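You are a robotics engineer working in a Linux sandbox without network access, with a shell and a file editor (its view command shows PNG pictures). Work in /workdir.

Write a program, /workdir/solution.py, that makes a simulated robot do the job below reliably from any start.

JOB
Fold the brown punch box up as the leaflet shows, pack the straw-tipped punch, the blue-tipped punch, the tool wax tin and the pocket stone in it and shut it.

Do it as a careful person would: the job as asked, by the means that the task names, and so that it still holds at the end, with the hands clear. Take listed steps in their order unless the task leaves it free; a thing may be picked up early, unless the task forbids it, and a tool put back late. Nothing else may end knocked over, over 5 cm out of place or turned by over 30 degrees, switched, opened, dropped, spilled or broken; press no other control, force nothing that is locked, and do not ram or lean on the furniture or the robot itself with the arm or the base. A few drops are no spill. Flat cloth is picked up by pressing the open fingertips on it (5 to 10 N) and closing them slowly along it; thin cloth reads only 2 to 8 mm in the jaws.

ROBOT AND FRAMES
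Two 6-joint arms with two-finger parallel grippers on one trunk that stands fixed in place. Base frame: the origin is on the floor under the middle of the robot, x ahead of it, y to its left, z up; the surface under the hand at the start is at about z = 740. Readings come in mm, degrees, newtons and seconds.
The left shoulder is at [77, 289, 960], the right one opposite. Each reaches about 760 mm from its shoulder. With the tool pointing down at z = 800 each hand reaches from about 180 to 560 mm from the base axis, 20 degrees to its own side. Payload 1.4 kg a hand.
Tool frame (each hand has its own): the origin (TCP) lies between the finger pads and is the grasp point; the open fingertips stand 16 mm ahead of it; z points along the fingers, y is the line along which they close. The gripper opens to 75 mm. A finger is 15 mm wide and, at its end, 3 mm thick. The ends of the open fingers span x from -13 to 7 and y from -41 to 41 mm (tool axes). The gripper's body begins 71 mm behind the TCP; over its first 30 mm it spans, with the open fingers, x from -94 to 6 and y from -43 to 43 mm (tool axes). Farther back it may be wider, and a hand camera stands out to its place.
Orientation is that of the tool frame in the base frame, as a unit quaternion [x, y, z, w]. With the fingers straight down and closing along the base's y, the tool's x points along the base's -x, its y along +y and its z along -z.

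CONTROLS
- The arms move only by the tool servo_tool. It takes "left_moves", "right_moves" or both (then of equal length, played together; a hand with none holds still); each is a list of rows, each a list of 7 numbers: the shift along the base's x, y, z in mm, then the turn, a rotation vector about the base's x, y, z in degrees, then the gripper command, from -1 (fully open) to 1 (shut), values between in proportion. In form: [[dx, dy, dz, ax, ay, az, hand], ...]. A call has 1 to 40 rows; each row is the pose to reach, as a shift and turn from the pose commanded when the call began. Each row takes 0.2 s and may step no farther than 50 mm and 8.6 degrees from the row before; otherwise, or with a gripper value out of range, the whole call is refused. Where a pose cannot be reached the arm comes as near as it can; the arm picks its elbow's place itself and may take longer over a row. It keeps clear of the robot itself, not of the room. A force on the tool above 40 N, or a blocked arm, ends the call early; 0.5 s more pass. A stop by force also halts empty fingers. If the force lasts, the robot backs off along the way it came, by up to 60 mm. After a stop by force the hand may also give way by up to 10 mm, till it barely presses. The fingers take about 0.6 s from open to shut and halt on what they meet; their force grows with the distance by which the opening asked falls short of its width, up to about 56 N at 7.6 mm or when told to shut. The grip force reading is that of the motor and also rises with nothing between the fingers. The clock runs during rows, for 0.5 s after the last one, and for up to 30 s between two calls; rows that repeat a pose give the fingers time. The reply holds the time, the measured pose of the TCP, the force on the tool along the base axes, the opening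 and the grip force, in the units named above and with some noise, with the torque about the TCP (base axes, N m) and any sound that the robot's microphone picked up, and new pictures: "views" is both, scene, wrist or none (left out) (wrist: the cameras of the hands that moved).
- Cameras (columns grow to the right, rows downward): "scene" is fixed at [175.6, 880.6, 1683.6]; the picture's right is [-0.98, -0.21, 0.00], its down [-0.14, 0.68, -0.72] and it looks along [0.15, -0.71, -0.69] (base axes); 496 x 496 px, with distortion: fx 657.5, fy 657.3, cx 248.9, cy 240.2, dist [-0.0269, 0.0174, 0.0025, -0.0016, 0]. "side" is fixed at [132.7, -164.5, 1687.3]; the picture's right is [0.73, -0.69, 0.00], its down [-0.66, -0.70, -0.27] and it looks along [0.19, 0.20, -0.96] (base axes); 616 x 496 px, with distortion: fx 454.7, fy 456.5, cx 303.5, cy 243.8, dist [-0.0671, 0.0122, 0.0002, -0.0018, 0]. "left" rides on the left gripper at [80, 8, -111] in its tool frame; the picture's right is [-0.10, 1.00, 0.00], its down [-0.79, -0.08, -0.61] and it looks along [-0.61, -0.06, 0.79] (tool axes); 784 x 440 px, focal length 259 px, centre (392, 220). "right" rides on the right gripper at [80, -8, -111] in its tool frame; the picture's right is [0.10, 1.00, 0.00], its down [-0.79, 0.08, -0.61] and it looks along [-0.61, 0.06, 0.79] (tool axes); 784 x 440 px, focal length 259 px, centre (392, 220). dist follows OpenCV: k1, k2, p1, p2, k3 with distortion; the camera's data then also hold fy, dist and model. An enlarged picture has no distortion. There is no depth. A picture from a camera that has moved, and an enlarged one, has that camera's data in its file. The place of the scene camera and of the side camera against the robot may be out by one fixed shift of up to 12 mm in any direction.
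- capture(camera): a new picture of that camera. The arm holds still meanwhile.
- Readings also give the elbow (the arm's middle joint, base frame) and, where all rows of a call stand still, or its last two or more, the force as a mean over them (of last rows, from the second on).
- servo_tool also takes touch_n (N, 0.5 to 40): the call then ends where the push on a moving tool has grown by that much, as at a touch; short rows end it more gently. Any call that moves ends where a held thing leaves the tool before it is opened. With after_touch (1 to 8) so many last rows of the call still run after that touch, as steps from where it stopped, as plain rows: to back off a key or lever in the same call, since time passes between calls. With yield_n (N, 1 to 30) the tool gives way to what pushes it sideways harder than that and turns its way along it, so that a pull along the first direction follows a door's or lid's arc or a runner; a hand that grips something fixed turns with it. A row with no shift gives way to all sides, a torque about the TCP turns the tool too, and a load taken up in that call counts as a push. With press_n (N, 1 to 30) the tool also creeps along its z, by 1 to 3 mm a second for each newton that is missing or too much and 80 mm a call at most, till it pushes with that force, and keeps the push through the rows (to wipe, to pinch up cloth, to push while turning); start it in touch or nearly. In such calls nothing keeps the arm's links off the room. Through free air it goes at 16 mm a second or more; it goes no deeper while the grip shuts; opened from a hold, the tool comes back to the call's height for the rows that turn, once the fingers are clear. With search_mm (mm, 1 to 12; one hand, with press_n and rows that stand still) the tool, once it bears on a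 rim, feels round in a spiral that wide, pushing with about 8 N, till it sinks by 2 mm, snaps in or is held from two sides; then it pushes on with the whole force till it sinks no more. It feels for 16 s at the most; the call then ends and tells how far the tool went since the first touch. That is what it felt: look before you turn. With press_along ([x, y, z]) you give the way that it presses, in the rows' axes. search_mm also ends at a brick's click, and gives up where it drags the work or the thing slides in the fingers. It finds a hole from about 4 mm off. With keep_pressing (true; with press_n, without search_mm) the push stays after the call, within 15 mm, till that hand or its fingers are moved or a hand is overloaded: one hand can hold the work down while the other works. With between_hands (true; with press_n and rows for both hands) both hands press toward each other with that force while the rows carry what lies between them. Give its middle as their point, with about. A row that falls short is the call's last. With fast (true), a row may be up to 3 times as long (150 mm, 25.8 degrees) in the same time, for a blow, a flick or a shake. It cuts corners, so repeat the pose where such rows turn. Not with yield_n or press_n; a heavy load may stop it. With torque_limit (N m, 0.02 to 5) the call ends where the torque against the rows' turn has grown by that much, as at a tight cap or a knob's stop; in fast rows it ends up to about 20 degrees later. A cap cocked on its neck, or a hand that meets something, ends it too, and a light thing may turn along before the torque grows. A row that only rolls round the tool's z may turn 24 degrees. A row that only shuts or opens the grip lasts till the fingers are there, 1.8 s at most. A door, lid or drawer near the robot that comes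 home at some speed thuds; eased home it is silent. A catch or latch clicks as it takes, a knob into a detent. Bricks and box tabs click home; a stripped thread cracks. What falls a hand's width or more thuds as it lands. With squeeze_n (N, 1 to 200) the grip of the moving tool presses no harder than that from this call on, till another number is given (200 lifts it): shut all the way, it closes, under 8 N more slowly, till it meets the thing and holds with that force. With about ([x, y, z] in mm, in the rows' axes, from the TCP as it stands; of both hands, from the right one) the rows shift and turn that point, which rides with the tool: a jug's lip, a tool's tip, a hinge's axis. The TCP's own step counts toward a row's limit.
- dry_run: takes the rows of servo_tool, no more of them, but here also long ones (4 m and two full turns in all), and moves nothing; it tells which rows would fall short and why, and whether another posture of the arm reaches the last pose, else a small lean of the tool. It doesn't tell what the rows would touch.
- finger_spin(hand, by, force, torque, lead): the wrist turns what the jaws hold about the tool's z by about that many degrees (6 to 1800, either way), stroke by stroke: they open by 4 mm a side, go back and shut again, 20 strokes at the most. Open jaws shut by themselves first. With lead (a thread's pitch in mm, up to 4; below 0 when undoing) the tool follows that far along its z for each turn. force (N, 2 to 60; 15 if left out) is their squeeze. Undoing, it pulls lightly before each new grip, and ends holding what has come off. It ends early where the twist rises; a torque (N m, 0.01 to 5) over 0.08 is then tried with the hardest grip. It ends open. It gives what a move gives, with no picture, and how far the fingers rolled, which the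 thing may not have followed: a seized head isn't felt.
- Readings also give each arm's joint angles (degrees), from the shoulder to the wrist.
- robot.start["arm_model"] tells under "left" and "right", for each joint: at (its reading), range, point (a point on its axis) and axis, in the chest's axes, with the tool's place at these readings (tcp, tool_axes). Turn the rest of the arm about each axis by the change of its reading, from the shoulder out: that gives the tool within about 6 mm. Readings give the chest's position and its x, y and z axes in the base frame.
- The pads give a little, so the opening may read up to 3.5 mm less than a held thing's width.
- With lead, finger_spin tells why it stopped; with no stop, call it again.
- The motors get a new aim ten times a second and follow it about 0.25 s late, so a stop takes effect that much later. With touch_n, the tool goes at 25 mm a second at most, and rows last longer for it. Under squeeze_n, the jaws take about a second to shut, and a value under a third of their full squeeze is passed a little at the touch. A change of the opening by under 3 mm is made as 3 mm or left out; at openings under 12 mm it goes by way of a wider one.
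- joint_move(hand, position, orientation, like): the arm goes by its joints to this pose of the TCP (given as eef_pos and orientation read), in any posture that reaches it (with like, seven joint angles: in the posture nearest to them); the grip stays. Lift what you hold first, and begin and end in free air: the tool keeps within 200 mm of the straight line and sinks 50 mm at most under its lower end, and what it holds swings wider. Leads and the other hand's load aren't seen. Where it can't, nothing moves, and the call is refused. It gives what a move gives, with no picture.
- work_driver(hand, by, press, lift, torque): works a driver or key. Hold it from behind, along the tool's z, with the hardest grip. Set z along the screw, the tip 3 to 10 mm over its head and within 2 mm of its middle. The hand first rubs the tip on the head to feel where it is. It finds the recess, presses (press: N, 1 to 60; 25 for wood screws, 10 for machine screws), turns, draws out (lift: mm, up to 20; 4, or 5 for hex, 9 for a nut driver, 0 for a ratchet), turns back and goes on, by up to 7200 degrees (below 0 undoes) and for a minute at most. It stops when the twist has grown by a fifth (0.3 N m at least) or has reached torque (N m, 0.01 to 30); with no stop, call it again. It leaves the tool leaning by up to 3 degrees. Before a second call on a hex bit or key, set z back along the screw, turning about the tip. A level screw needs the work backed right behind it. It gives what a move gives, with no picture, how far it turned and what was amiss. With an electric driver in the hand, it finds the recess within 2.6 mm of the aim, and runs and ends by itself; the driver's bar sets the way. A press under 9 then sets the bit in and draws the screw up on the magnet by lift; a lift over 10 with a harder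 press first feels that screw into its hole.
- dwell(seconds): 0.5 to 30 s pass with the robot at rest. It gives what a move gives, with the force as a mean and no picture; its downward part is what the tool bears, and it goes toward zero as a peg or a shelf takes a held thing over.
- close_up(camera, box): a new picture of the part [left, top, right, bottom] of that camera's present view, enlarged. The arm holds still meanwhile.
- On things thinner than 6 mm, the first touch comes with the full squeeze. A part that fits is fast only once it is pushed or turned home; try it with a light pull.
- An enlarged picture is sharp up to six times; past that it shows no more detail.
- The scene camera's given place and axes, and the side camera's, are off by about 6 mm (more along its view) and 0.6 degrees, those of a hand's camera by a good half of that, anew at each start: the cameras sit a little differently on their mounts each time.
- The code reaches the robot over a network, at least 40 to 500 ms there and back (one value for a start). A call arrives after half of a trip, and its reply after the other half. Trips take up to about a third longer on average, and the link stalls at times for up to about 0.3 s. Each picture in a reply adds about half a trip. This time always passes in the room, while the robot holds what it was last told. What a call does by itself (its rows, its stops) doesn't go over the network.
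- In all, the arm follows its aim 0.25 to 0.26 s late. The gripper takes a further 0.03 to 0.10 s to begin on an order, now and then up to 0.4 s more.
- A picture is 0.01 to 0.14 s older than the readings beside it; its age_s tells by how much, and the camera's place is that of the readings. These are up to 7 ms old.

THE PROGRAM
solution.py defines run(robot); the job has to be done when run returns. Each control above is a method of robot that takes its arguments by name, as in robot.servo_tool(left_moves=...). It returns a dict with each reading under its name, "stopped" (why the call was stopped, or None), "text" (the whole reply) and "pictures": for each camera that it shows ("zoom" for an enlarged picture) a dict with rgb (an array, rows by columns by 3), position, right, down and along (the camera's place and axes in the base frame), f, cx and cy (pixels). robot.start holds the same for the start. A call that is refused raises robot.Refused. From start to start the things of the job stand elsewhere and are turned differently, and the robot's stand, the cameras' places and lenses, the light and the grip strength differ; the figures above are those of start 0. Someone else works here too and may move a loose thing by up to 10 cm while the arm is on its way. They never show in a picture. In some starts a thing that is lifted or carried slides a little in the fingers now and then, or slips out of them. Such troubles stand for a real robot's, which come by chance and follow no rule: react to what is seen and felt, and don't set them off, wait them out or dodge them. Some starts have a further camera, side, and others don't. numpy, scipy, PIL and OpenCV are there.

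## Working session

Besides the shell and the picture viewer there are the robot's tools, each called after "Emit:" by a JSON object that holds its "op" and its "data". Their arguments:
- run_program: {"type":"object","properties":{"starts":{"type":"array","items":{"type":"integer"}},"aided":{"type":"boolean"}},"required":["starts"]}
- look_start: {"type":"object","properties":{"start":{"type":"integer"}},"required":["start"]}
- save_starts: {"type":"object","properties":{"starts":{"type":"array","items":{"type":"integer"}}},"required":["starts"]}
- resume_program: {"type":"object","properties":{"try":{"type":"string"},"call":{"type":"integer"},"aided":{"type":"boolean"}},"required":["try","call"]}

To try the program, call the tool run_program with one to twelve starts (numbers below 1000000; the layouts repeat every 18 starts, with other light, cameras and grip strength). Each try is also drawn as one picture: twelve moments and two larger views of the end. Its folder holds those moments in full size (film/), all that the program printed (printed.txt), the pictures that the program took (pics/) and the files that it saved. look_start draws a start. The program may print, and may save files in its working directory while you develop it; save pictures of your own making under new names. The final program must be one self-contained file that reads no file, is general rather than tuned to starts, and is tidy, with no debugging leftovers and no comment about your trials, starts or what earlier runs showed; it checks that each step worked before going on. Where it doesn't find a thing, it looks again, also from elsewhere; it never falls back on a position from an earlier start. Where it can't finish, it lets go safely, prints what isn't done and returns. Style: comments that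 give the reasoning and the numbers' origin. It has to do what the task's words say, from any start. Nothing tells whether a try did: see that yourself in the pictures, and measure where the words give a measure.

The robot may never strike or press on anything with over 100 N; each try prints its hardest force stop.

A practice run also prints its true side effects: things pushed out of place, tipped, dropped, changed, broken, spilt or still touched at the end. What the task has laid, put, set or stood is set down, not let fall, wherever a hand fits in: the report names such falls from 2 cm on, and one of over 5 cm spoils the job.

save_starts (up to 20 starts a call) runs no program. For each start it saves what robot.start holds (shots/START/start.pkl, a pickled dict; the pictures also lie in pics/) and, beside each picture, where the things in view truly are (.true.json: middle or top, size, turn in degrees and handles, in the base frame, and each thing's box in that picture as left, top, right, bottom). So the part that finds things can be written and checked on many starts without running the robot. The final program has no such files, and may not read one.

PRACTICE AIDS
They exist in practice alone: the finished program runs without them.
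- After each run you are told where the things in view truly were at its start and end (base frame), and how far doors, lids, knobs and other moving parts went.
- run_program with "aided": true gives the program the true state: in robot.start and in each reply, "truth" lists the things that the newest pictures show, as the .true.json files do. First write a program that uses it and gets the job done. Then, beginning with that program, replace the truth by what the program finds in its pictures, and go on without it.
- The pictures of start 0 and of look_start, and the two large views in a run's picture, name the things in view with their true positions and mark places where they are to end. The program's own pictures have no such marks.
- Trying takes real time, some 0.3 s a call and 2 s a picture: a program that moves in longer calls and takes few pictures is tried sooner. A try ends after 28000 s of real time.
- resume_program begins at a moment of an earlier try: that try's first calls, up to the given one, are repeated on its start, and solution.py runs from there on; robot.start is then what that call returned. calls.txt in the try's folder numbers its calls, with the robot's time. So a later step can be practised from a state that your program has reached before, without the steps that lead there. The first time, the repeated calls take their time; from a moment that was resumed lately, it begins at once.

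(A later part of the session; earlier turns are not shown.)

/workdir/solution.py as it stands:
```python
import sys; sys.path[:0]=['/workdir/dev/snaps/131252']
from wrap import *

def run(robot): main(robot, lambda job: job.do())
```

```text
truly, parts that move: brown punch box right lid wing turns from 90 (shut) to 0 (open) degrees: 0 at the start, 0 to 0.2 on the way, 0.2 at the end; brown punch box left back ear turns from 90 (shut) to 0 (open) degrees: 0 at the start, 0 to 0.1 on the way, 0.1 at the end; brown punch box left side turns from 90 (shut) to 0 (open) degrees: -0 at the start, -0 to 0.2 on the way, 0.2 at the end; brown punch box back wall turns from 90 (shut) to 0 (open) degrees: -0 at the start, -0 to -0 on the way, -0 at the end; brown punch box left lid wing turns from 90 (shut) to 0 (open) degrees: 0 at the start, 0 to 0.5 on the way, 0.5 at the end; brown punch box right back ear turns from 90 (shut) to 0 (open) degrees: 0 at the start, 0 to 0.4 on the way, 0.3 at the end; brown punch box lid turns from 90 (shut) to 0 (open) degrees: -0 at the start, -0 to 0.1 on the way, 0 at the end; brown punch box lid flap turns from 90 (shut) to 0 (open) degrees: 0 at the start, 0 to 0 on the way, 0 at the end
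FAILED Unfinished('moving the box') 275

start 6: the program ran to its end; ended at 1418 s after 711 calls; force stops 0; side effects: none; picture: runs/073_start6/film.png
truly, at the start (base frame, mm): brown punch box middle [346.0, 38.0, 741.0], turned -110.0 degrees; straw-tipped punch middle [456.0, 266.0, 749.0], turned -3.0 degrees; brown punch box inside top [348.0, 37.0, 743.0], turned -110.0 degrees; blue-tipped punch middle [220.0, 195.0, 748.0], turned 55.0 degrees; tool wax tin middle [482.0, -200.0, 749.0], turned -138.0 degrees; pocket stone middle [383.0, -141.0, 748.0], turned 155.0 degrees; brown punch box left side middle [380.0, 131.0, 741.0], turned to -0.0 degrees (shut 90.0, open 0.0); brown punch box left front ear middle [296.0, 161.0, 741.0], turned to -0.0 degrees (shut 90.0, open 0.0); brown punch box right side middle [313.0, -56.0, 741.0], turned to -0.0 degrees (shut 90.0, open 0.0); brown punch box right back ear middle [394.0, -84.0, 741.0], turned to 0.0 degrees (shut 90.0, open 0.0); brown punch box left back ear middle [461.0, 102.0, 741.0], turned to 0.0 degrees (shut 90.0, open 0.0); brown punch box right front ear middle [229.0, -25.0, 741.0], turned to -0.0 degrees (shut 90.0, open 0.0); brown punch box front wall middle [265.0, 67.0, 741.0], turned to -0.0 degrees (shut 90.0, open 0.0); brown punch box wall top middle [240.0, 76.0, 741.0], turned to -0.0 degrees (shut 90.0, open 0.0); brown punch box inner wall middle [216.0, 84.0, 741.0], turned to 0.0 degrees (shut 90.0, open 0.0); brown punch box right lid wing middle [477.0, -103.0, 741.0], turned to 0.0 degrees (shut 90.0, open 0.0)
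truly, at the end (base frame, mm): brown punch box middle [383.0, -45.0, 741.0], turned 0.0 degrees; straw-tipped punch middle [384.0, 3.0, 752.0], turned 0.0 degrees; brown punch box inside top [383.0, -44.0, 743.0], turned 0.0 degrees; blue-tipped punch middle [385.0, -23.0, 751.0], turned -5.0 degrees; tool wax tin middle [345.0, -64.0, 752.0], turned -78.0 degrees; pocket stone middle [407.0, -75.0, 751.0], turned 179.0 degrees; brown punch box wall top middle [383.0, -106.0, 787.0], turned to 83.2 degrees (shut 90.0, open 0.0); brown punch box front wall middle [383.0, -110.0, 764.0], turned to 89.4 degrees (shut 90.0, open 0.0); brown punch box inner wall middle [383.0, -103.0, 765.0], turned to 95.8 degrees (shut 90.0, open 0.0); brown punch box lid flap middle [383.0, -98.0, 762.0], turned to 84.1 degrees (shut 90.0, open 0.0); brown punch box left front ear middle [335.0, -106.0, 764.0], turned to 89.6 degrees (shut 90.0, open 0.0); brown punch box back wall middle [384.0, 20.0, 764.0], turned to 87.4 degrees (shut 90.0, open 0.0); brown punch box right back ear middle [435.0, 15.0, 764.0], turned to 89.4 degrees (shut 90.0, open 0.0); brown punch box lid middle [383.0, -38.0, 783.0], turned to 95.5 degrees (shut 90.0, open 0.0); brown punch box left back ear middle [332.0, 16.0, 764.0], turned to 89.5 degrees (shut 90.0, open 0.0); brown punch box right side middle [460.0, -46.0, 764.0], turned to 89.9 degrees (shut 90.0, open 0.0)
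truly, parts that move: brown punch box left side turns from 90 (shut) to 0 (open) degrees: -0 at the start, -0 to 160 on the way, 89.9 at the end; brown punch box left front ear turns from 90 (shut) to 0 (open) degrees: -0 at the start, -76 to 144.3 on the way, 89.6 at the end; brown punch box right side turns from 90 (shut) to 0 (open) degrees: -0 at the start, -0 to 158 on the way, 89.9 at the end; brown punch box right back ear turns from 90 (shut) to 0 (open) degrees: 0 at the start, -69.7 to 162.9 on the way, 89.4 at the end; brown punch box left back ear turns from 90 (shut) to 0 (open) degrees: 0 at the start, -75.9 to 171 on the way, 89.5 at the end; brown punch box right front ear turns from 90 (shut) to 0 (open) degrees: -0 at the start, -69.7 to 145.1 on the way, 89.6 at the end; brown punch box front wall turns from 90 (shut) to 0 (open) degrees: -0 at the start, -0.4 to 90.5 on the way, 89.4 at the end; brown punch box wall top turns from 90 (shut) to 0 (open) degrees: -0 at the start, -0 to 98.3 on the way, 83.2 at the end
FINISHED 711

start 7: the program ran to its end; ended at 1088 s after 592 calls; force stops 0; side effects: none; picture: runs/073_start7/film.png
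truly, at the start (base frame, mm): brown punch box middle [479.0, 54.0, 741.0], turned -52.0 degrees; straw-tipped punch middle [531.0, 363.0, 749.0], turned -4.0 degrees; brown punch box inside top [480.0, 55.0, 743.0], turned -52.0 degrees; blue-tipped punch middle [424.0, 263.0, 748.0], turned 74.0 degrees; tool wax tin middle [476.0, -187.0, 749.0], turned 72.0 degrees; pocket stone middle [674.0, -196.0, 748.0], turned -16.0 degrees; brown punch box left front ear middle [348.0, 77.0, 741.0], turned to -0.0 degrees (shut 90.0, open 0.0); brown punch box left side middle [418.0, 132.0, 741.0], turned to -0.0 degrees (shut 90.0, open 0.0); brown punch box front wall middle [411.0, 0.0, 741.0], turned to -0.0 degrees (shut 90.0, open 0.0); brown punch box wall top middle [390.0, -16.0, 741.0], turned to -0.0 degrees (shut 90.0, open 0.0); brown punch box left back ear middle [486.0, 185.0, 741.0], turned to 0.0 degrees (shut 90.0, open 0.0); brown punch box inner wall middle [370.0, -32.0, 741.0], turned to 0.0 degrees (shut 90.0, open 0.0); brown punch box back wall middle [547.0, 107.0, 741.0], turned to -0.0 degrees (shut 90.0, open 0.0); brown punch box left lid wing middle [559.0, 229.0, 741.0], turned to 0.0 degrees (shut 90.0, open 0.0); brown punch box right front ear middle [470.0, -79.0, 741.0], turned to -0.0 degrees (shut 90.0, open 0.0); brown punch box right side middle [540.0, -24.0, 741.0], turned to -0.0 degrees (shut 90.0, open 0.0)
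truly, at the end (base frame, mm): brown punch box middle [392.0, -48.0, 741.0], turned -1.0 degrees; straw-tipped punch middle [395.0, 1.0, 752.0], turned -1.0 degrees; brown punch box inside top [392.0, -47.0, 743.0], turned -1.0 degrees; blue-tipped punch middle [396.0, -24.0, 751.0], turned -9.0 degrees; tool wax tin middle [352.0, -63.0, 752.0], turned 131.0 degrees; pocket stone middle [413.0, -75.0, 751.0], turned -1.0 degrees; brown punch box wall top middle [390.0, -109.0, 787.0], turned to 82.5 degrees (shut 90.0, open 0.0); brown punch box front wall middle [390.0, -113.0, 764.0], turned to 89.4 degrees (shut 90.0, open 0.0); brown punch box inner wall middle [391.0, -106.0, 765.0], turned to 96.5 degrees (shut 90.0, open 0.0); brown punch box lid flap middle [391.0, -101.0, 762.0], turned to 83.7 degrees (shut 90.0, open 0.0); brown punch box right front ear middle [438.0, -110.0, 764.0], turned to 89.6 degrees (shut 90.0, open 0.0); brown punch box left front ear middle [343.0, -108.0, 764.0], turned to 89.6 degrees (shut 90.0, open 0.0); brown punch box back wall middle [393.0, 17.0, 764.0], turned to 87.4 degrees (shut 90.0, open 0.0); brown punch box lid middle [392.0, -41.0, 783.0], turned to 95.8 degrees (shut 90.0, open 0.0); brown punch box left back ear middle [342.0, 14.0, 764.0], turned to 89.4 degrees (shut 90.0, open 0.0); brown punch box right back ear middle [444.0, 11.0, 764.0], turned to 89.4 degrees (shut 90.0, open 0.0)
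truly, parts that move: brown punch box left front ear turns from 90 (shut) to 0 (open) degrees: -0 at the start, -72.8 to 149.5 on the way, 89.6 at the end; brown punch box left side turns from 90 (shut) to 0 (open) degrees: -0 at the start, -0 to 159 on the way, 90 at the end; brown punch box front wall turns from 90 (shut) to 0 (open) degrees: -0 at the start, -0 to 90.6 on the way, 89.4 at the end; brown punch box wall top turns from 90 (shut) to 0 (open) degrees: -0 at the start, -0 to 98.3 on the way, 82.5 at the end; brown punch box left back ear turns from 90 (shut) to 0 (open) degrees: 0 at the start, -72.8 to 169.2 on the way, 89.4 at the end; brown punch box inner wall turns from 90 (shut) to 0 (open) degrees: 0 at the start, 0 to 110.5 on the way, 96.5 at the end; brown punch box back wall turns from 90 (shut) to 0 (open) degrees: -0 at the start, -1 to 90.9 on the way, 87.4 at the end; brown punch box left lid wing turns from 90 (shut) to 0 (open) degrees: 0 at the start, -0.1 to 159.2 on the way, 88.4 at the end
FINISHED 592

start 8: the program ran to its end; ended at 384 s after 261 calls; force stops 0; side effects: none; picture: runs/073_start8/film.png
truly, at the start (base frame, mm): brown punch box middle [432.0, 108.0, 741.0], turned 109.0 degrees; straw-tipped punch middle [285.0, 329.0, 749.0], turned 34.0 degrees; brown punch box inside top [430.0, 108.0, 743.0], turned 109.0 degrees; blue-tipped punch middle [279.0, 236.0, 748.0], turned -18.0 degrees; tool wax tin middle [378.0, -185.0, 749.0], turned -155.0 degrees; pocket stone middle [458.0, -149.0, 748.0], turned -146.0 degrees; brown punch box right side middle [399.0, 202.0, 741.0], turned to -0.0 degrees (shut 90.0, open 0.0); brown punch box right back ear middle [318.0, 173.0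, 741.0], turned to 0.0 degrees (shut 90.0, open 0.0); brown punch box right front ear middle [483.0, 231.0, 741.0], turned to -0.0 degrees (shut 90.0, open 0.0); brown punch box back wall middle [350.0, 80.0, 741.0], turned to -0.0 degrees (shut 90.0, open 0.0); brown punch box right lid wing middle [241.0, 135.0, 741.0], turned to 0.0 degrees (shut 90.0, open 0.0); brown punch box front wall middle [514.0, 137.0, 741.0], turned to -0.0 degrees (shut 90.0, open 0.0); brown punch box wall top middle [538.0, 146.0, 741.0], turned to -0.0 degrees (shut 90.0, open 0.0); brown punch box lid middle [273.0, 52.0, 741.0], turned to -0.0 degrees (shut 90.0, open 0.0); brown punch box inner wall middle [562.0, 154.0, 741.0], turned to 0.0 degrees (shut 90.0, open 0.0); brown punch box left side middle [465.0, 15.0, 741.0], turned to -0.0 degrees (shut 90.0, open 0.0)
truly, at the end (base frame, mm): brown punch box middle [341.0, -7.0, 741.0], turned -82.0 degrees; straw-tipped punch middle [285.0, 329.0, 749.0], turned 34.0 degrees; brown punch box inside top [343.0, -7.0, 743.0], turned -82.0 degrees; blue-tipped punch middle [411.0, 337.0, 748.0], turned 0.0 degrees; tool wax tin middle [329.0, -310.0, 749.0], turned -153.0 degrees; pocket stone middle [520.0, -234.0, 748.0], turned -90.0 degrees; brown punch box right side middle [354.0, -105.0, 742.0], turned to 0.1 degrees (shut 90.0, open 0.0); brown punch box left side middle [328.0, 92.0, 742.0], turned to 0.1 degrees (shut 90.0, open 0.0); brown punch box left back ear middle [414.0, 103.0, 742.0], turned to 0.0 degrees (shut 90.0, open 0.0); brown punch box right front ear middle [266.0, -117.0, 742.0], turned to 0.2 degrees (shut 90.0, open 0.0); brown punch box right back ear middle [440.0, -93.0, 742.0], turned to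 0.3 degrees (shut 90.0, open 0.0); brown punch box left front ear middle [240.0, 80.0, 742.0], turned to 0.2 degrees (shut 90.0, open 0.0); brown punch box left lid wing middle [499.0, 104.0, 742.0], turned to 0.2 degrees (shut 90.0, open 0.0); brown punch box front wall middle [255.0, -18.0, 742.0], turned to 0.0 degrees (shut 90.0, open 0.0); brown punch box back wall middle [427.0, 5.0, 742.0], turned to 0.0 degrees (shut 90.0, open 0.0); brown punch box wall top middle [230.0, -22.0, 742.0], turned to 0.4 degrees (shut 90.0, open 0.0)
truly, parts that move: brown punch box right side turns from 90 (shut) to 0 (open) degrees: -0 at the start, -0 to 0.3 on the way, 0.1 at the end; brown punch box right back ear turns from 90 (shut) to 0 (open) degrees: 0 at the start, 0 to 0.3 on the way, 0.3 at the end; brown punch box right front ear turns from 90 (shut) to 0 (open) degrees: -0 at the start, -0 to 0.2 on the way, 0.2 at the end; brown punch box back wall turns from 90 (shut) to 0 (open) degrees: -0 at the start, -0 to 0.1 on the way, 0 at the end; brown punch box right lid wing turns from 90 (shut) to 0 (open) degrees: 0 at the start, 0 to 0.1 on the way, 0.1 at the end; brown punch box front wall turns from 90 (shut) to 0 (open) degrees: -0 at the start, -0 to 0.1 on the way, 0 at the end; brown punch box wall top turns from 90 (shut) to 0 (open) degrees: -0 at the start, -0 to 0.4 on the way, 0.4 at the end; brown punch box lid turns from 90 (shut) to 0 (open) degrees: -0 at the start, -0.1 to 0.2 on the way, -0 at the end
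FAILED Unfinished('moving the box') 261

start 9: the program ran to its end; ended at 1354 s after 775 calls; force stops 0; side effects: none; picture: runs/073_start9/film.png
truly, at the start (base frame, mm): brown punch box middle [453.0, 1.0, 741.0], turned 81.0 degrees; straw-tipped punch middle [500.0, 252.0, 749.0], turned -103.0 degrees; brown punch box inside top [451.0, 1.0, 743.0], turned 81.0 degrees; blue-tipped punch middle [297.0, 197.0, 748.0], turned 41.0 degrees; tool wax tin middle [269.0, -198.0, 749.0], turned 26.0 degrees; pocket stone middle [450.0, -193.0, 748.0], turned 141.0 degrees; brown punch box right lid wing middle [297.0, 114.0, 741.0], turned to 0.0 degrees (shut 90.0, open 0.0); brown punch box left back ear middle [353.0, -84.0, 741.0], turned to 0.0 degrees (shut 90.0, open 0.0); brown punch box left lid wing middle [271.0, -61.0, 741.0], turned to 0.0 degrees (shut 90.0, open 0.0); brown punch box right back ear middle [383.0, 112.0, 741.0], turned to 0.0 degrees (shut 90.0, open 0.0); brown punch box lid middle [287.0, 26.0, 741.0], turned to -0.0 degrees (shut 90.0, open 0.0); brown punch box back wall middle [367.0, 14.0, 741.0], turned to -0.0 degrees (shut 90.0, open 0.0); brown punch box lid flap middle [211.0, 38.0, 741.0], turned to -0.0 degrees (shut 90.0, open 0.0); brown punch box left side middle [438.0, -97.0, 741.0], turned to -0.0 degrees (shut 90.0, open 0.0); brown punch box right side middle [468.0, 99.0, 741.0], turned to -0.0 degrees (shut 90.0, open 0.0); brown punch box left front ear middle [526.0, -111.0, 741.0], turned to -0.0 degrees (shut 90.0, open 0.0)
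truly, at the end (base frame, mm): brown punch box middle [376.0, -49.0, 741.0], turned -1.0 degrees; straw-tipped punch middle [376.0, 1.0, 752.0], turned 0.0 degrees; brown punch box inside top [376.0, -47.0, 743.0], turned -1.0 degrees; blue-tipped punch middle [378.0, -25.0, 751.0], turned -13.0 degrees; tool wax tin middle [335.0, -66.0, 752.0], turned 86.0 degrees; brown punch box wall top middle [375.0, -110.0, 787.0], turned to 83.3 degrees (shut 90.0, open 0.0); brown punch box front wall middle [375.0, -113.0, 764.0], turned to 89.4 degrees (shut 90.0, open 0.0); brown punch box inner wall middle [375.0, -106.0, 765.0], turned to 95.7 degrees (shut 90.0, open 0.0); brown punch box lid flap middle [375.0, -101.0, 762.0], turned to 83.7 degrees (shut 90.0, open 0.0); brown punch box right front ear middle [423.0, -110.0, 764.0], turned to 89.6 degrees (shut 90.0, open 0.0); brown punch box left front ear middle [327.0, -109.0, 764.0], turned to 89.6 degrees (shut 90.0, open 0.0); brown punch box back wall middle [377.0, 16.0, 764.0], turned to 87.4 degrees (shut 90.0, open 0.0); brown punch box lid middle [376.0, -42.0, 783.0], turned to 95.8 degrees (shut 90.0, open 0.0); brown punch box left back ear middle [326.0, 13.0, 764.0], turned to 89.4 degrees (shut 90.0, open 0.0); brown punch box right side middle [452.0, -50.0, 764.0], turned to 90.1 degrees (shut 90.0, open 0.0); brown punch box right lid wing middle [448.0, -45.0, 766.0], turned to 88.0 degrees (shut 90.0, open 0.0)
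truly, parts that move: brown punch box right lid wing turns from 90 (shut) to 0 (open) degrees: 0 at the start, 0 to 159 on the way, 88 at the end; brown punch box left back ear turns from 90 (shut) to 0 (open) degrees: 0 at the start, -74 to 164.9 on the way, 89.4 at the end; brown punch box left lid wing turns from 90 (shut) to 0 (open) degrees: 0 at the start, -1.8 to 160 on the way, 88.5 at the end; brown punch box right back ear turns from 90 (shut) to 0 (open) degrees: 0 at the start, -72.2 to 154.1 on the way, 89.4 at the end; brown punch box lid turns from 90 (shut) to 0 (open) degrees: -0 at the start, -0 to 95.8 on the way, 95.8 at the end; brown punch box back wall turns from 90 (shut) to 0 (open) degrees: -0 at the start, -1 to 90.7 on the way, 87.4 at the end; brown punch box lid flap turns from 90 (shut) to 0 (open) degrees: -0 at the start, -15.9 to 120 on the way, 83.7 at the end; brown punch box left side turns from 90 (shut) to 0 (open) degrees: -0 at the start, -0 to 159.4 on the way, 90.3 at the end
FINISHED 775

start 10: the program ran to its end; ended at 1303 s after 669 calls; force stops 0; side effects: none; picture: runs/073_start10/film.png
truly, at the start (base frame, mm): brown punch box middle [365.0, -116.0, 741.0], turned -96.0 degrees; straw-tipped punch middle [334.0, 124.0, 749.0], turned -100.0 degrees; brown punch box inside top [367.0, -116.0, 743.0], turned -96.0 degrees; blue-tipped punch middle [551.0, 86.0, 748.0], turned 95.0 degrees; tool wax tin middle [321.0, -326.0, 749.0], turned 160.0 degrees; pocket stone middle [468.0, -298.0, 748.0], turned 130.0 degrees; brown punch box left front ear middle [287.0, -8.0, 741.0], turned to -0.0 degrees (shut 90.0, open 0.0); brown punch box left side middle [376.0, -17.0, 741.0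], turned to -0.0 degrees (shut 90.0, open 0.0); brown punch box wall top middle [253.0, -104.0, 741.0], turned to -0.0 degrees (shut 90.0, open 0.0); brown punch box front wall middle [279.0, -106.0, 741.0], turned to -0.0 degrees (shut 90.0, open 0.0); brown punch box inner wall middle [228.0, -101.0, 741.0], turned to 0.0 degrees (shut 90.0, open 0.0); brown punch box right side middle [355.0, -214.0, 741.0], turned to -0.0 degrees (shut 90.0, open 0.0); brown punch box right front ear middle [266.0, -204.0, 741.0], turned to -0.0 degrees (shut 90.0, open 0.0); brown punch box left back ear middle [462.0, -27.0, 741.0], turned to 0.0 degrees (shut 90.0, open 0.0); brown punch box right back ear middle [440.0, -223.0, 741.0], turned to 0.0 degrees (shut 90.0, open 0.0); brown punch box back wall middle [452.0, -125.0, 741.0], turned to -0.0 degrees (shut 90.0, open 0.0)
truly, at the end (base frame, mm): brown punch box middle [388.0, -52.0, 741.0], turned -1.0 degrees; straw-tipped punch middle [391.0, -4.0, 752.0], turned 4.0 degrees; brown punch box inside top [388.0, -50.0, 743.0], turned -1.0 degrees; blue-tipped punch middle [398.0, -32.0, 751.0], turned 173.0 degrees; tool wax tin middle [350.0, -70.0, 752.0], turned -140.0 degrees; pocket stone middle [412.0, -82.0, 751.0], turned 179.0 degrees; brown punch box wall top middle [388.0, -113.0, 787.0], turned to 83.2 degrees (shut 90.0, open 0.0); brown punch box front wall middle [388.0, -116.0, 764.0], turned to 89.4 degrees (shut 90.0, open 0.0); brown punch box inner wall middle [388.0, -109.0, 765.0], turned to 95.8 degrees (shut 90.0, open 0.0); brown punch box lid flap middle [388.0, -104.0, 762.0], turned to 83.7 degrees (shut 90.0, open 0.0); brown punch box left front ear middle [340.0, -112.0, 764.0],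 turned to 89.6 degrees (shut 90.0, open 0.0); brown punch box back wall middle [389.0, 13.0, 764.0], turned to 87.4 degrees (shut 90.0, open 0.0); brown punch box lid middle [389.0, -45.0, 783.0], turned to 95.8 degrees (shut 90.0, open 0.0); brown punch box left back ear middle [338.0, 10.0, 764.0], turned to 89.4 degrees (shut 90.0, open 0.0); brown punch box right back ear middle [440.0, 8.0, 764.0], turned to 89.4 degrees (shut 90.0, open 0.0); brown punch box right side middle [465.0, -53.0, 764.0], turned to 90.0 degrees (shut 90.0, open 0.0)
truly, parts that move: brown punch box left front ear turns from 90 (shut) to 0 (open) degrees: -0 at the start, -70.9 to 144.6 on the way, 89.6 at the end; brown punch box left side turns from 90 (shut) to 0 (open) degrees: -0 at the start, -0 to 158.4 on the way, 90.1 at the end; brown punch box wall top turns from 90 (shut) to 0 (open) degrees: -0 at the start, -0 to 98.2 on the way, 83.2 at the end; brown punch box front wall turns from 90 (shut) to 0 (open) degrees: -0 at the start, -0.4 to 90.6 on the way, 89.4 at the end; brown punch box inner wall turns from 90 (shut) to 0 (open) degrees: 0 at the start, 0 to 109.9 on the way, 95.8 at the end; brown punch box right side turns from 90 (shut) to 0 (open) degrees: -0 at the start, -0 to 159.8 on the way, 90 at the end; brown punch box right front ear turns from 90 (shut) to 0 (open) degrees: -0 at the start, -75.2 to 145.6 on the way, 89.6 at the end; brown punch box left back ear turns from 90 (shut) to 0 (open) degrees: 0 at the start, -70.8 to 167 on the way, 89.4 at the end
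FINISHED 669

start 11: the program ran to its end; ended at 1258 s after 670 calls; force stops 0; side effects: none; picture: runs/073_start11/film.png
truly, at the start (base frame, mm): brown punch box middle [456.0, -25.0, 741.0], turned -90.0 degrees; straw-tipped punch middle [485.0, 240.0, 749.0], turned -76.0 degrees; brown punch box inside top [458.0, -25.0, 743.0], turned -90.0 degrees; blue-tipped punch middle [365.0, 311.0, 748.0], turned 20.0 degrees; tool wax tin middle [508.0, -299.0, 749.0], turned -25.0 degrees; pocket stone middle [603.0, -172.0, 748.0], turned 55.0 degrees; brown punch box left front ear middle [367.0, 75.0, 741.0], turned to -0.0 degrees (shut 90.0, open 0.0); brown punch box inner wall middle [318.0, -24.0, 741.0], turned to 0.0 degrees (shut 90.0, open 0.0); brown punch box wall top middle [343.0, -24.0, 741.0], turned to -0.0 degrees (shut 90.0, open 0.0); brown punch box left side middle [457.0, 75.0, 741.0], turned to -0.0 degrees (shut 90.0, open 0.0); brown punch box front wall middle [369.0, -24.0, 741.0], turned to -0.0 degrees (shut 90.0, open 0.0); brown punch box left back ear middle [543.0, 74.0, 741.0], turned to 0.0 degrees (shut 90.0, open 0.0); brown punch box right front ear middle [366.0, -123.0, 741.0], turned to -0.0 degrees (shut 90.0, open 0.0); brown punch box back wall middle [543.0, -25.0, 741.0], turned to -0.0 degrees (shut 90.0, open 0.0); brown punch box right side middle [455.0, -124.0, 741.0], turned to -0.0 degrees (shut 90.0, open 0.0); brown punch box left lid wing middle [628.0, 63.0, 741.0], turned to 0.0 degrees (shut 90.0, open 0.0)
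truly, at the end (base frame, mm): brown punch box middle [386.0, -53.0, 741.0], turned -2.0 degrees; straw-tipped punch middle [387.0, -5.0, 752.0], turned 2.0 degrees; brown punch box inside top [387.0, -52.0, 743.0], turned -2.0 degrees; tool wax tin middle [346.0, -70.0, 752.0], turned 33.0 degrees; pocket stone middle [410.0, -84.0, 751.0], turned -2.0 degrees; brown punch box wall top middle [384.0, -114.0, 787.0], turned to 83.2 degrees (shut 90.0, open 0.0); brown punch box front wall middle [384.0, -117.0, 764.0], turned to 89.4 degrees (shut 90.0, open 0.0); brown punch box inner wall middle [384.0, -110.0, 765.0], turned to 95.8 degrees (shut 90.0, open 0.0); brown punch box lid flap middle [384.0, -106.0, 763.0], turned to 84.4 degrees (shut 90.0, open 0.0); brown punch box right front ear middle [432.0, -116.0, 764.0], turned to 89.6 degrees (shut 90.0, open 0.0); brown punch box left front ear middle [336.0, -112.0, 764.0], turned to 89.6 degrees (shut 90.0, open 0.0); brown punch box back wall middle [389.0, 12.0, 764.0], turned to 87.3 degrees (shut 90.0, open 0.0); brown punch box lid middle [387.0, -46.0, 784.0], turned to 95.2 degrees (shut 90.0, open 0.0); brown punch box left back ear middle [338.0, 10.0, 764.0], turned to 89.4 degrees (shut 90.0, open 0.0); brown punch box right back ear middle [440.0, 6.0, 764.0], turned to 89.4 degrees (shut 90.0, open 0.0); brown punch box right side middle [463.0, -56.0, 764.0], turned to 89.9 degrees (shut 90.0, open 0.0)
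truly, parts that move: brown punch box left front ear turns from 90 (shut) to 0 (open) degrees: -0 at the start, -71 to 147.8 on the way, 89.6 at the end; brown punch box inner wall turns from 90 (shut) to 0 (open) degrees: 0 at the start, 0 to 111 on the way, 95.8 at the end; brown punch box wall top turns from 90 (shut) to 0 (open) degrees: -0 at the start, -0 to 98.3 on the way, 83.2 at the end; brown punch box left side turns from 90 (shut) to 0 (open) degrees: -0 at the start, -0 to 158.5 on the way, 90 at the end; brown punch box front wall turns from 90 (shut) to 0 (open) degrees: -0 at the start, -0 to 90.5 on the way, 89.4 at the end; brown punch box left back ear turns from 90 (shut) to 0 (open) degrees: 0 at the start, -71 to 169.2 on the way, 89.4 at the end; brown punch box right front ear turns from 90 (shut) to 0 (open) degrees: -0 at the start, -71.8 to 145.2 on the way, 89.6 at the end; brown punch box back wall turns from 90 (shut) to 0 (open) degrees: -0 at the start, -0.8 to 91 on the way, 87.3 at the end
FINISHED 670
```

```bash
cd /workdir; wc -l src/*; cat dev/lg.sh; cat dev/snap.sh; ls runs | tail -20
```

```text
      0 src/__pycache__
     83 src/a_geom.py
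    158 src/b_box.py
    259 src/c_view.py
    313 src/d_rig.py
     69 src/e_cal.py
    101 src/f_things.py
    228 src/g_bench.py
    224 src/h_carry.py
    339 src/i_fold.py
     89 src/j_job.py
   1863 total
#!/bin/bash
# usage: lg.sh RUN START [grep pattern] [width]
grep -E "${3:-.}" /workdir/runs/$1_start$2/log.txt | cut -c1-${4:-170}
#!/bin/bash
# freezes src + harness, and writes a stub that runs the whole job; $1 = extra python line
d=/workdir/dev/snaps/$(date +%H%M%S); mkdir -p $d; cp /workdir/src/*.py /workdir/dev/wrap.py $d
cat > /workdir/solution.py <<F
import sys; sys.path[:0]=['$d']
from wrap import *
$1
def run(robot): main(robot, ${2:-lambda job: job.do()})
F
069_start5
069_start6
069_start7
069_start8
069_start9
070_start10
071_start10
072_start10
073_start0
073_start1
073_start10
073_start11
073_start2
073_start3
073_start4
073_start5
073_start6
073_start7
073_start8
073_start9wc: src/__pycache__: Is a directory
```

```bash
cd /workdir; cat src/h_carry.py
```

```text
from g_bench import *
# ----------------------------------------------------------------------------------------------
# Carrying the things, and dragging the flat blank.
# ----------------------------------------------------------------------------------------------
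# Corners of the hand camera, the gripper's rail and its motor, in the tool frame.
HAND_CORNERS = np.array([(x, y, z) for x, width, z in ((100, 25, -105), (100, 25, -135), (6, 43, -71), (-99, 43, -56),
                                                       (-75, 30, -170), (-15, 30, -170)) for y in (-width, width)])
CHEST_FRONT = 182          # the robot's chest overhangs the table up to x = 170
GRIP_HEIGHT = 3            # fingertips over the surface when they hold a thing
TABLE_GRID = np.dstack([*np.mgrid[150:720:5, -520:460:5], np.zeros((114, 196))])
# Where the hands come down flat beside the box (x from, to; y from, to): at both sides, and at
# the front and the lid.
HAND_LANES = [(305, 445, -280, 280), (360, 497, -370, 315)]


def cells(points):
    return np.round((points[..., :2] - TABLE_GRID[0, 0, :2]) / 5).astype(np.int32)


def widened(mask, margin):
    return cv2.dilate(mask.astype(np.uint8), disc(round(margin / 5))) > 0


def covered(outlines, margin):
    """The cells of the table grid within `margin` of these outlines."""
    mask = np.zeros(TABLE_GRID.shape[:2], np.uint8)
    for outline in outlines:
        cv2.fillPoly(mask, [cells(outline)[:, ::-1].copy()], 1)
    return widened(mask, margin)


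def touches(mask, points):
    row, column = np.moveaxis(np.clip(cells(points), 0, np.array(mask.shape) - 1), -1, 0)
    return mask[row, column].any(-1)


class Carrier(Bench):
    def sight(self, thing, views, floor=0.0, sure=0.55):
        """Updates the thing's place from the view that shows it best. Other things in the room
        score under 0.5; where the thing is expected, a part of it will do."""
        score, centre, yaw = max((spot_thing(view, thing, floor) for view in views), key=lambda found: found[0])
        if score < 0.3 or score < sure and np.linalg.norm(centre - thing.centre) > 25:
            return False
        thing.centre, thing.yaw = centre, yaw
        return True

    def find(self, thing):
        fixed = []
        for views in self.outlooks():
            if self.sight(thing, views) or fixed and self.sight(thing, [self.rig.view(name) for name in fixed]):
                return
            fixed = [name for name in self.rig.table_colours if name not in HANDS]
        raise Unfinished(f"the {thing.name} cannot be found")

    def survey(self, views):
        """Places the things, and notes where the pictures show something else than table."""
        for thing in self.things:
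            if not self.sight(thing, views, sure=0.7):
                self.find(thing)
        wood = [lookup(colour_map(view, "wood"), view.project(TABLE_GRID), np.nan) for view in views]
        bare = np.nansum(wood, 0) > np.maximum(1.5, 0.3 * np.isfinite(wood).sum(0))
        self.off_table = ~(bare | covered([thing.footprint() for thing in self.things], 20))

    def drag_route(self):
        """Places of the blank on its way to FOR_SIDES, at most 45 degrees apart. A lid that points
        at the robot is swung round by the left, where it has to go later anyway."""
        start = np.r_[self.box.centre[:2], wrap(self.box.yaw - 75) + 75]
        stops = [start] + [stop for stop in ((400, -50, 110), (355, -50, 50)) if stop[2] < start[2] - 10] + [FOR_SIDES]
        legs = [np.linspace(a, b, int(abs(b[2] - a[2]) / 45.1) + 2)[1:] for a, b in zip(stops, stops[1:])]
        return np.vstack([start, *legs])

    def in_use(self):
        """The cells that the box or a low hand will pass over."""
        route = np.vstack([self.drag_route(), TRAY_ROUTE])
        outlines = [outline for a, b in zip(route, route[1:]) for place in np.linspace(a, b, 6)
                    for outline in Box().placed(*place).outlines()]
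        outlines += [Box().placed(*place).outlines()[0] for place in (FOR_BACK, *FOR_WING.values(), FOR_FLAP, FOR_PACKING)]
        lanes = [np.array([(x0, y0), (x0, y1), (x1, y1), (x1, y0)]) for x0, x1, y0, y1 in HAND_LANES]
        return covered(outlines, 15) | covered(lanes, 0)

    def parking_places(self, thing, hand):
        """Free places (centre, yaw) out of the way, near by and within easy reach."""
        taken = widened(self.in_use(), 5) | covered([other.footprint() for other in self.things if other is not thing], 25)
        places = []
        for margin, yaw in product((20, 10), (0,) if thing.round else (0, 90)):
            barred = taken | widened(self.off_table, margin)
            centres = TABLE_GRID[(TABLE_GRID[..., 0] > 270) & (TABLE_GRID @ OWN_SIDE[hand] > 100) & ~barred]
            centres = centres[~touches(barred, centres[:, None] + thing.outline() @ turn(UP * yaw).T)]
            if len(centres):
                stretch = np.linalg.norm((centres - self.arms[hand].real.points[0])[:, :2], axis=1)
                cost = np.linalg.norm(centres - thing.centre, axis=1) + 3 * np.maximum(0, abs(stretch - 375) - 95) - 15 * margin
                places.append((cost.min(), centres[cost.argmin()], None if thing.round else yaw))
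        return [place[1:] for place in sorted(places, key=lambda place: place[0])]

    def strain(self, hand, tip, axes):
        """By how many degrees the arm has to lean the hand off `axes` to get there; infinite where
        it cannot, or where the hand would meet the chest."""
        arm = self.arms[hand]
        seed = arm.rough_posture(tip, heading(axes[:, 1]) - 90)
        q = arm.posture(tip, axes, seed) if abs(seed[5]) < 108 else None
        if q is None:
            return np.inf
        tcp, R = arm.real.at(q)[:2]
        corners = tcp + HAND_CORNERS @ R.T
        if corners[:, 0].min() < CHEST_FRONT or corners[:, 2].min() < 22:
            return np.inf
        return np.linalg.norm(turn_of(R @ axes.T))

    def choose_grasp(self, thing, hand, places):
        """The hand's axes at the thing and at the place to put it, and that place. The hand may
        pitch about its closing line; leaning any other way sets one finger down before the other."""
        others = covered([other.footprint() for other in self.things if other is not thing and not other.packed], 0)
        best, tip = (np.inf,), at_height(thing.centre, GRIP_HEIGHT)
        for yaw in range(0, 360, 30) if thing.round else (thing.yaw, thing.yaw + 180):
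            fingers = tip + np.array([(x, y * (thing.width / 2 + 14), 0) for x in (-8, 15) for y in (-1, 1)]) @ turn(UP * yaw).T
            for lean, toward in [(pitch, bearing(yaw)) for pitch in (0, -12, 12, -24, 24, -35)] + [(15, X), (28, X)]:
                axes = attitude(yaw, lean, toward)
                cost = 0.3 * abs(lean) + 2 * np.degrees(abs(axes[2, 1])) + 30 * touches(others, fingers)
                cost += 2 * self.strain(hand, tip, axes) if cost < best[0] else np.inf
                for rank, (centre, lie) in enumerate(places):
                    for end_yaw in (yaw,) if lie is None else (lie, lie + 180):
                        end = turn(UP * (end_yaw - yaw)) @ axes
                        if cost < best[0]:
                            total = cost + 3 * rank + 0.03 * abs(wrap(end_yaw - yaw)) + self.strain(hand, centre + GRIP_HEIGHT * UP, end)
                            best = min(best, (total, axes, end, centre), key=lambda option: option[0])
        if best[0] == np.inf:
            raise Trouble(f"the {hand} hand has no way to take the {thing.name}")
        return best[1:]

    def pick(self, thing, hand, places):
        """Lifts the thing, and returns the hand's axes for putting it down, and where."""
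        for _ in range(4):
            axes, end, place = self.choose_grasp(thing, hand, places)
            self.over(hand, at_height(thing.centre, 70), axes, FULL_OPENING)
            centre, yaw = thing.centre, thing.yaw
            if not self.sight(thing, [self.rig.view(hand)]):
                raise Trouble(f"the {thing.name} is not where it was")
            swing = wrap(thing.yaw - yaw, 180)
            if np.linalg.norm(thing.centre - centre) < 15 and abs(swing) < 10:
                break
        else:
            raise Trouble(f"the {thing.name} does not stay where it is seen")
        self.rig.go(hand, Aim(at_height(thing.centre, 35), turn(UP * swing) @ axes, thing.width + 24), pace=20)
        self.rig.settle(hand)
        self.rig.go(hand, Aim(at_height(thing.centre, GRIP_HEIGHT)), pace=12)
        self.held.add(hand)
        self.rig.jaws(hand, 0, 30, rows=6)
        self.check_grip(thing, hand)
        return end, place

    def check_grip(self, thing, hand):
        """The pads give, so a held thing reads about 1.5 mm thinner than it is."""
        if abs(self.arms[hand].opening - thing.width + 1.5) > 5:
            raise Trouble(f"the {thing.name} is not between the fingers")

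    def carry(self, thing, hand, places, via=(), wall=0):
        """Carries the thing by way of the points `via`, and from the last one on over a `wall`.
        It goes as low as what it crosses allows, so that one that slips hardly falls."""
        arm = self.arms[hand]
        axes, place = self.pick(thing, hand, places)
        stops = np.array([thing.centre, *(via or [place])])
        swept = covered([stops[i:i + 2] for i in range(len(stops) - 1)], thing.length / 2 + 10)
        stops[:, 2] = 52 if (swept & self.off_table).any() else 30
        self.rig.go(hand, Aim(stops[0]), pace=15)
        self.check_grip(thing, hand)
        path, height = [Aim(stop) for stop in stops[:-1]], max(stops[0, 2], wall + 16)
        if np.linalg.norm(turn_of(axes @ arm.aim.axes.T)) > 110:
            middle = stops[-2:].mean(0)
            path.append(Aim(middle, attitude(arm.azimuth(middle))))
        self.rig.go(hand, *path, Aim(stops[-1], axes), Aim(at_height(stops[-1], height)), Aim(at_height(place, height)), pace=25)
        self.rig.settle(hand)
        self.check_grip(thing, hand)
        self.rig.go(hand, Aim(place + 12 * UP), pace=15)
        self.rig.go(hand, Aim(place + (GRIP_HEIGHT - 1) * UP), pace=6, hold=2)
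        self.let_go(hand, thing.width + 9)
        thing.centre = place + thing.height / 2 * UP

    def clear_bench(self):
        """Sets aside whatever lies where the box or a hand has to go."""
        parked = []
        for _ in range(4 * len(self.things)):
            used = self.in_use()
            in_the_way = [thing for thing in self.things if thing not in parked and touches(used, thing.footprint())]
            if not in_the_way:
                return
            # The farthest first, since it may lie where a nearer one is to go.
            thing = max(in_the_way, key=lambda t: t.centre[0])
            hand = "left" if thing.centre[1] > 0 else "right"
            try:
                self.stand_by(OTHER[hand])
                self.carry(thing, hand, self.parking_places(thing, hand))
                place = thing.centre
                if not self.sight(thing, [self.rig.view(hand)]):
                    self.find(thing)
                parked += [thing] * int(np.linalg.norm(thing.centre - place) < 15)
            except Trouble as trouble:
                print(f"clearing the bench: {trouble}; trying again")
                self.free_hands()
                self.find(thing)
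        raise Unfinished("clearing the bench")

    def drag(self):
        """Two fingertips press on the flat blank and slide it: they grip it better than the table does."""
        x, y, yaw = self.drag_route()[1]
        swing = wrap(yaw - self.box.yaw)
        # The tips stand across the robot's front halfway through the turn, as near to it as the card allows.
        along = np.clip((400 - self.box.centre[0]) * self.box.rear[0], -25, 35)
        spots = {hand: along * X + 85 * turn(-UP * (self.box.yaw + swing / 2)) @ OWN_SIDE[hand] for hand in HANDS}
        self.rig.travel({hand: Aim(self.box.spot(*spots[hand][:2], 45), facing(OWN_SIDE[hand], 25), 0) for hand in HANDS},
                        self.clearance)
        self.glance("right")
        self.rig.move({hand: [Aim(self.box.spot(*spots[hand][:2], z)) for z in (12, 2)] + [Aim(force=-5 * UP)]
                       for hand in HANDS}, pace=10)
        start, goal = np.r_[self.box.centre[:2], yaw - swing], np.array([x, y, yaw])
        self.box = self.box.placed(*goal)
        # The drag that one leg of the way has met is given in advance on the next.
        for share in (0.25, 0.5, 0.75, 1, 1, 1, 1):
            box = self.box.placed(*start + (goal - start) * share)
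            self.rig.move({hand: [Aim(box.spot(*spots[hand][:2], 2), force=at_height(arm.force, -5))]
                           for hand, arm in self.arms.items()}, pace=10, hold=2)
        self.rig.move({hand: [Aim(arm.tip, force=-4 * UP), Aim(force=ZERO), Aim(arm.tip + 30 * UP)]
                       for hand, arm in self.arms.items()}, pace=10)
```

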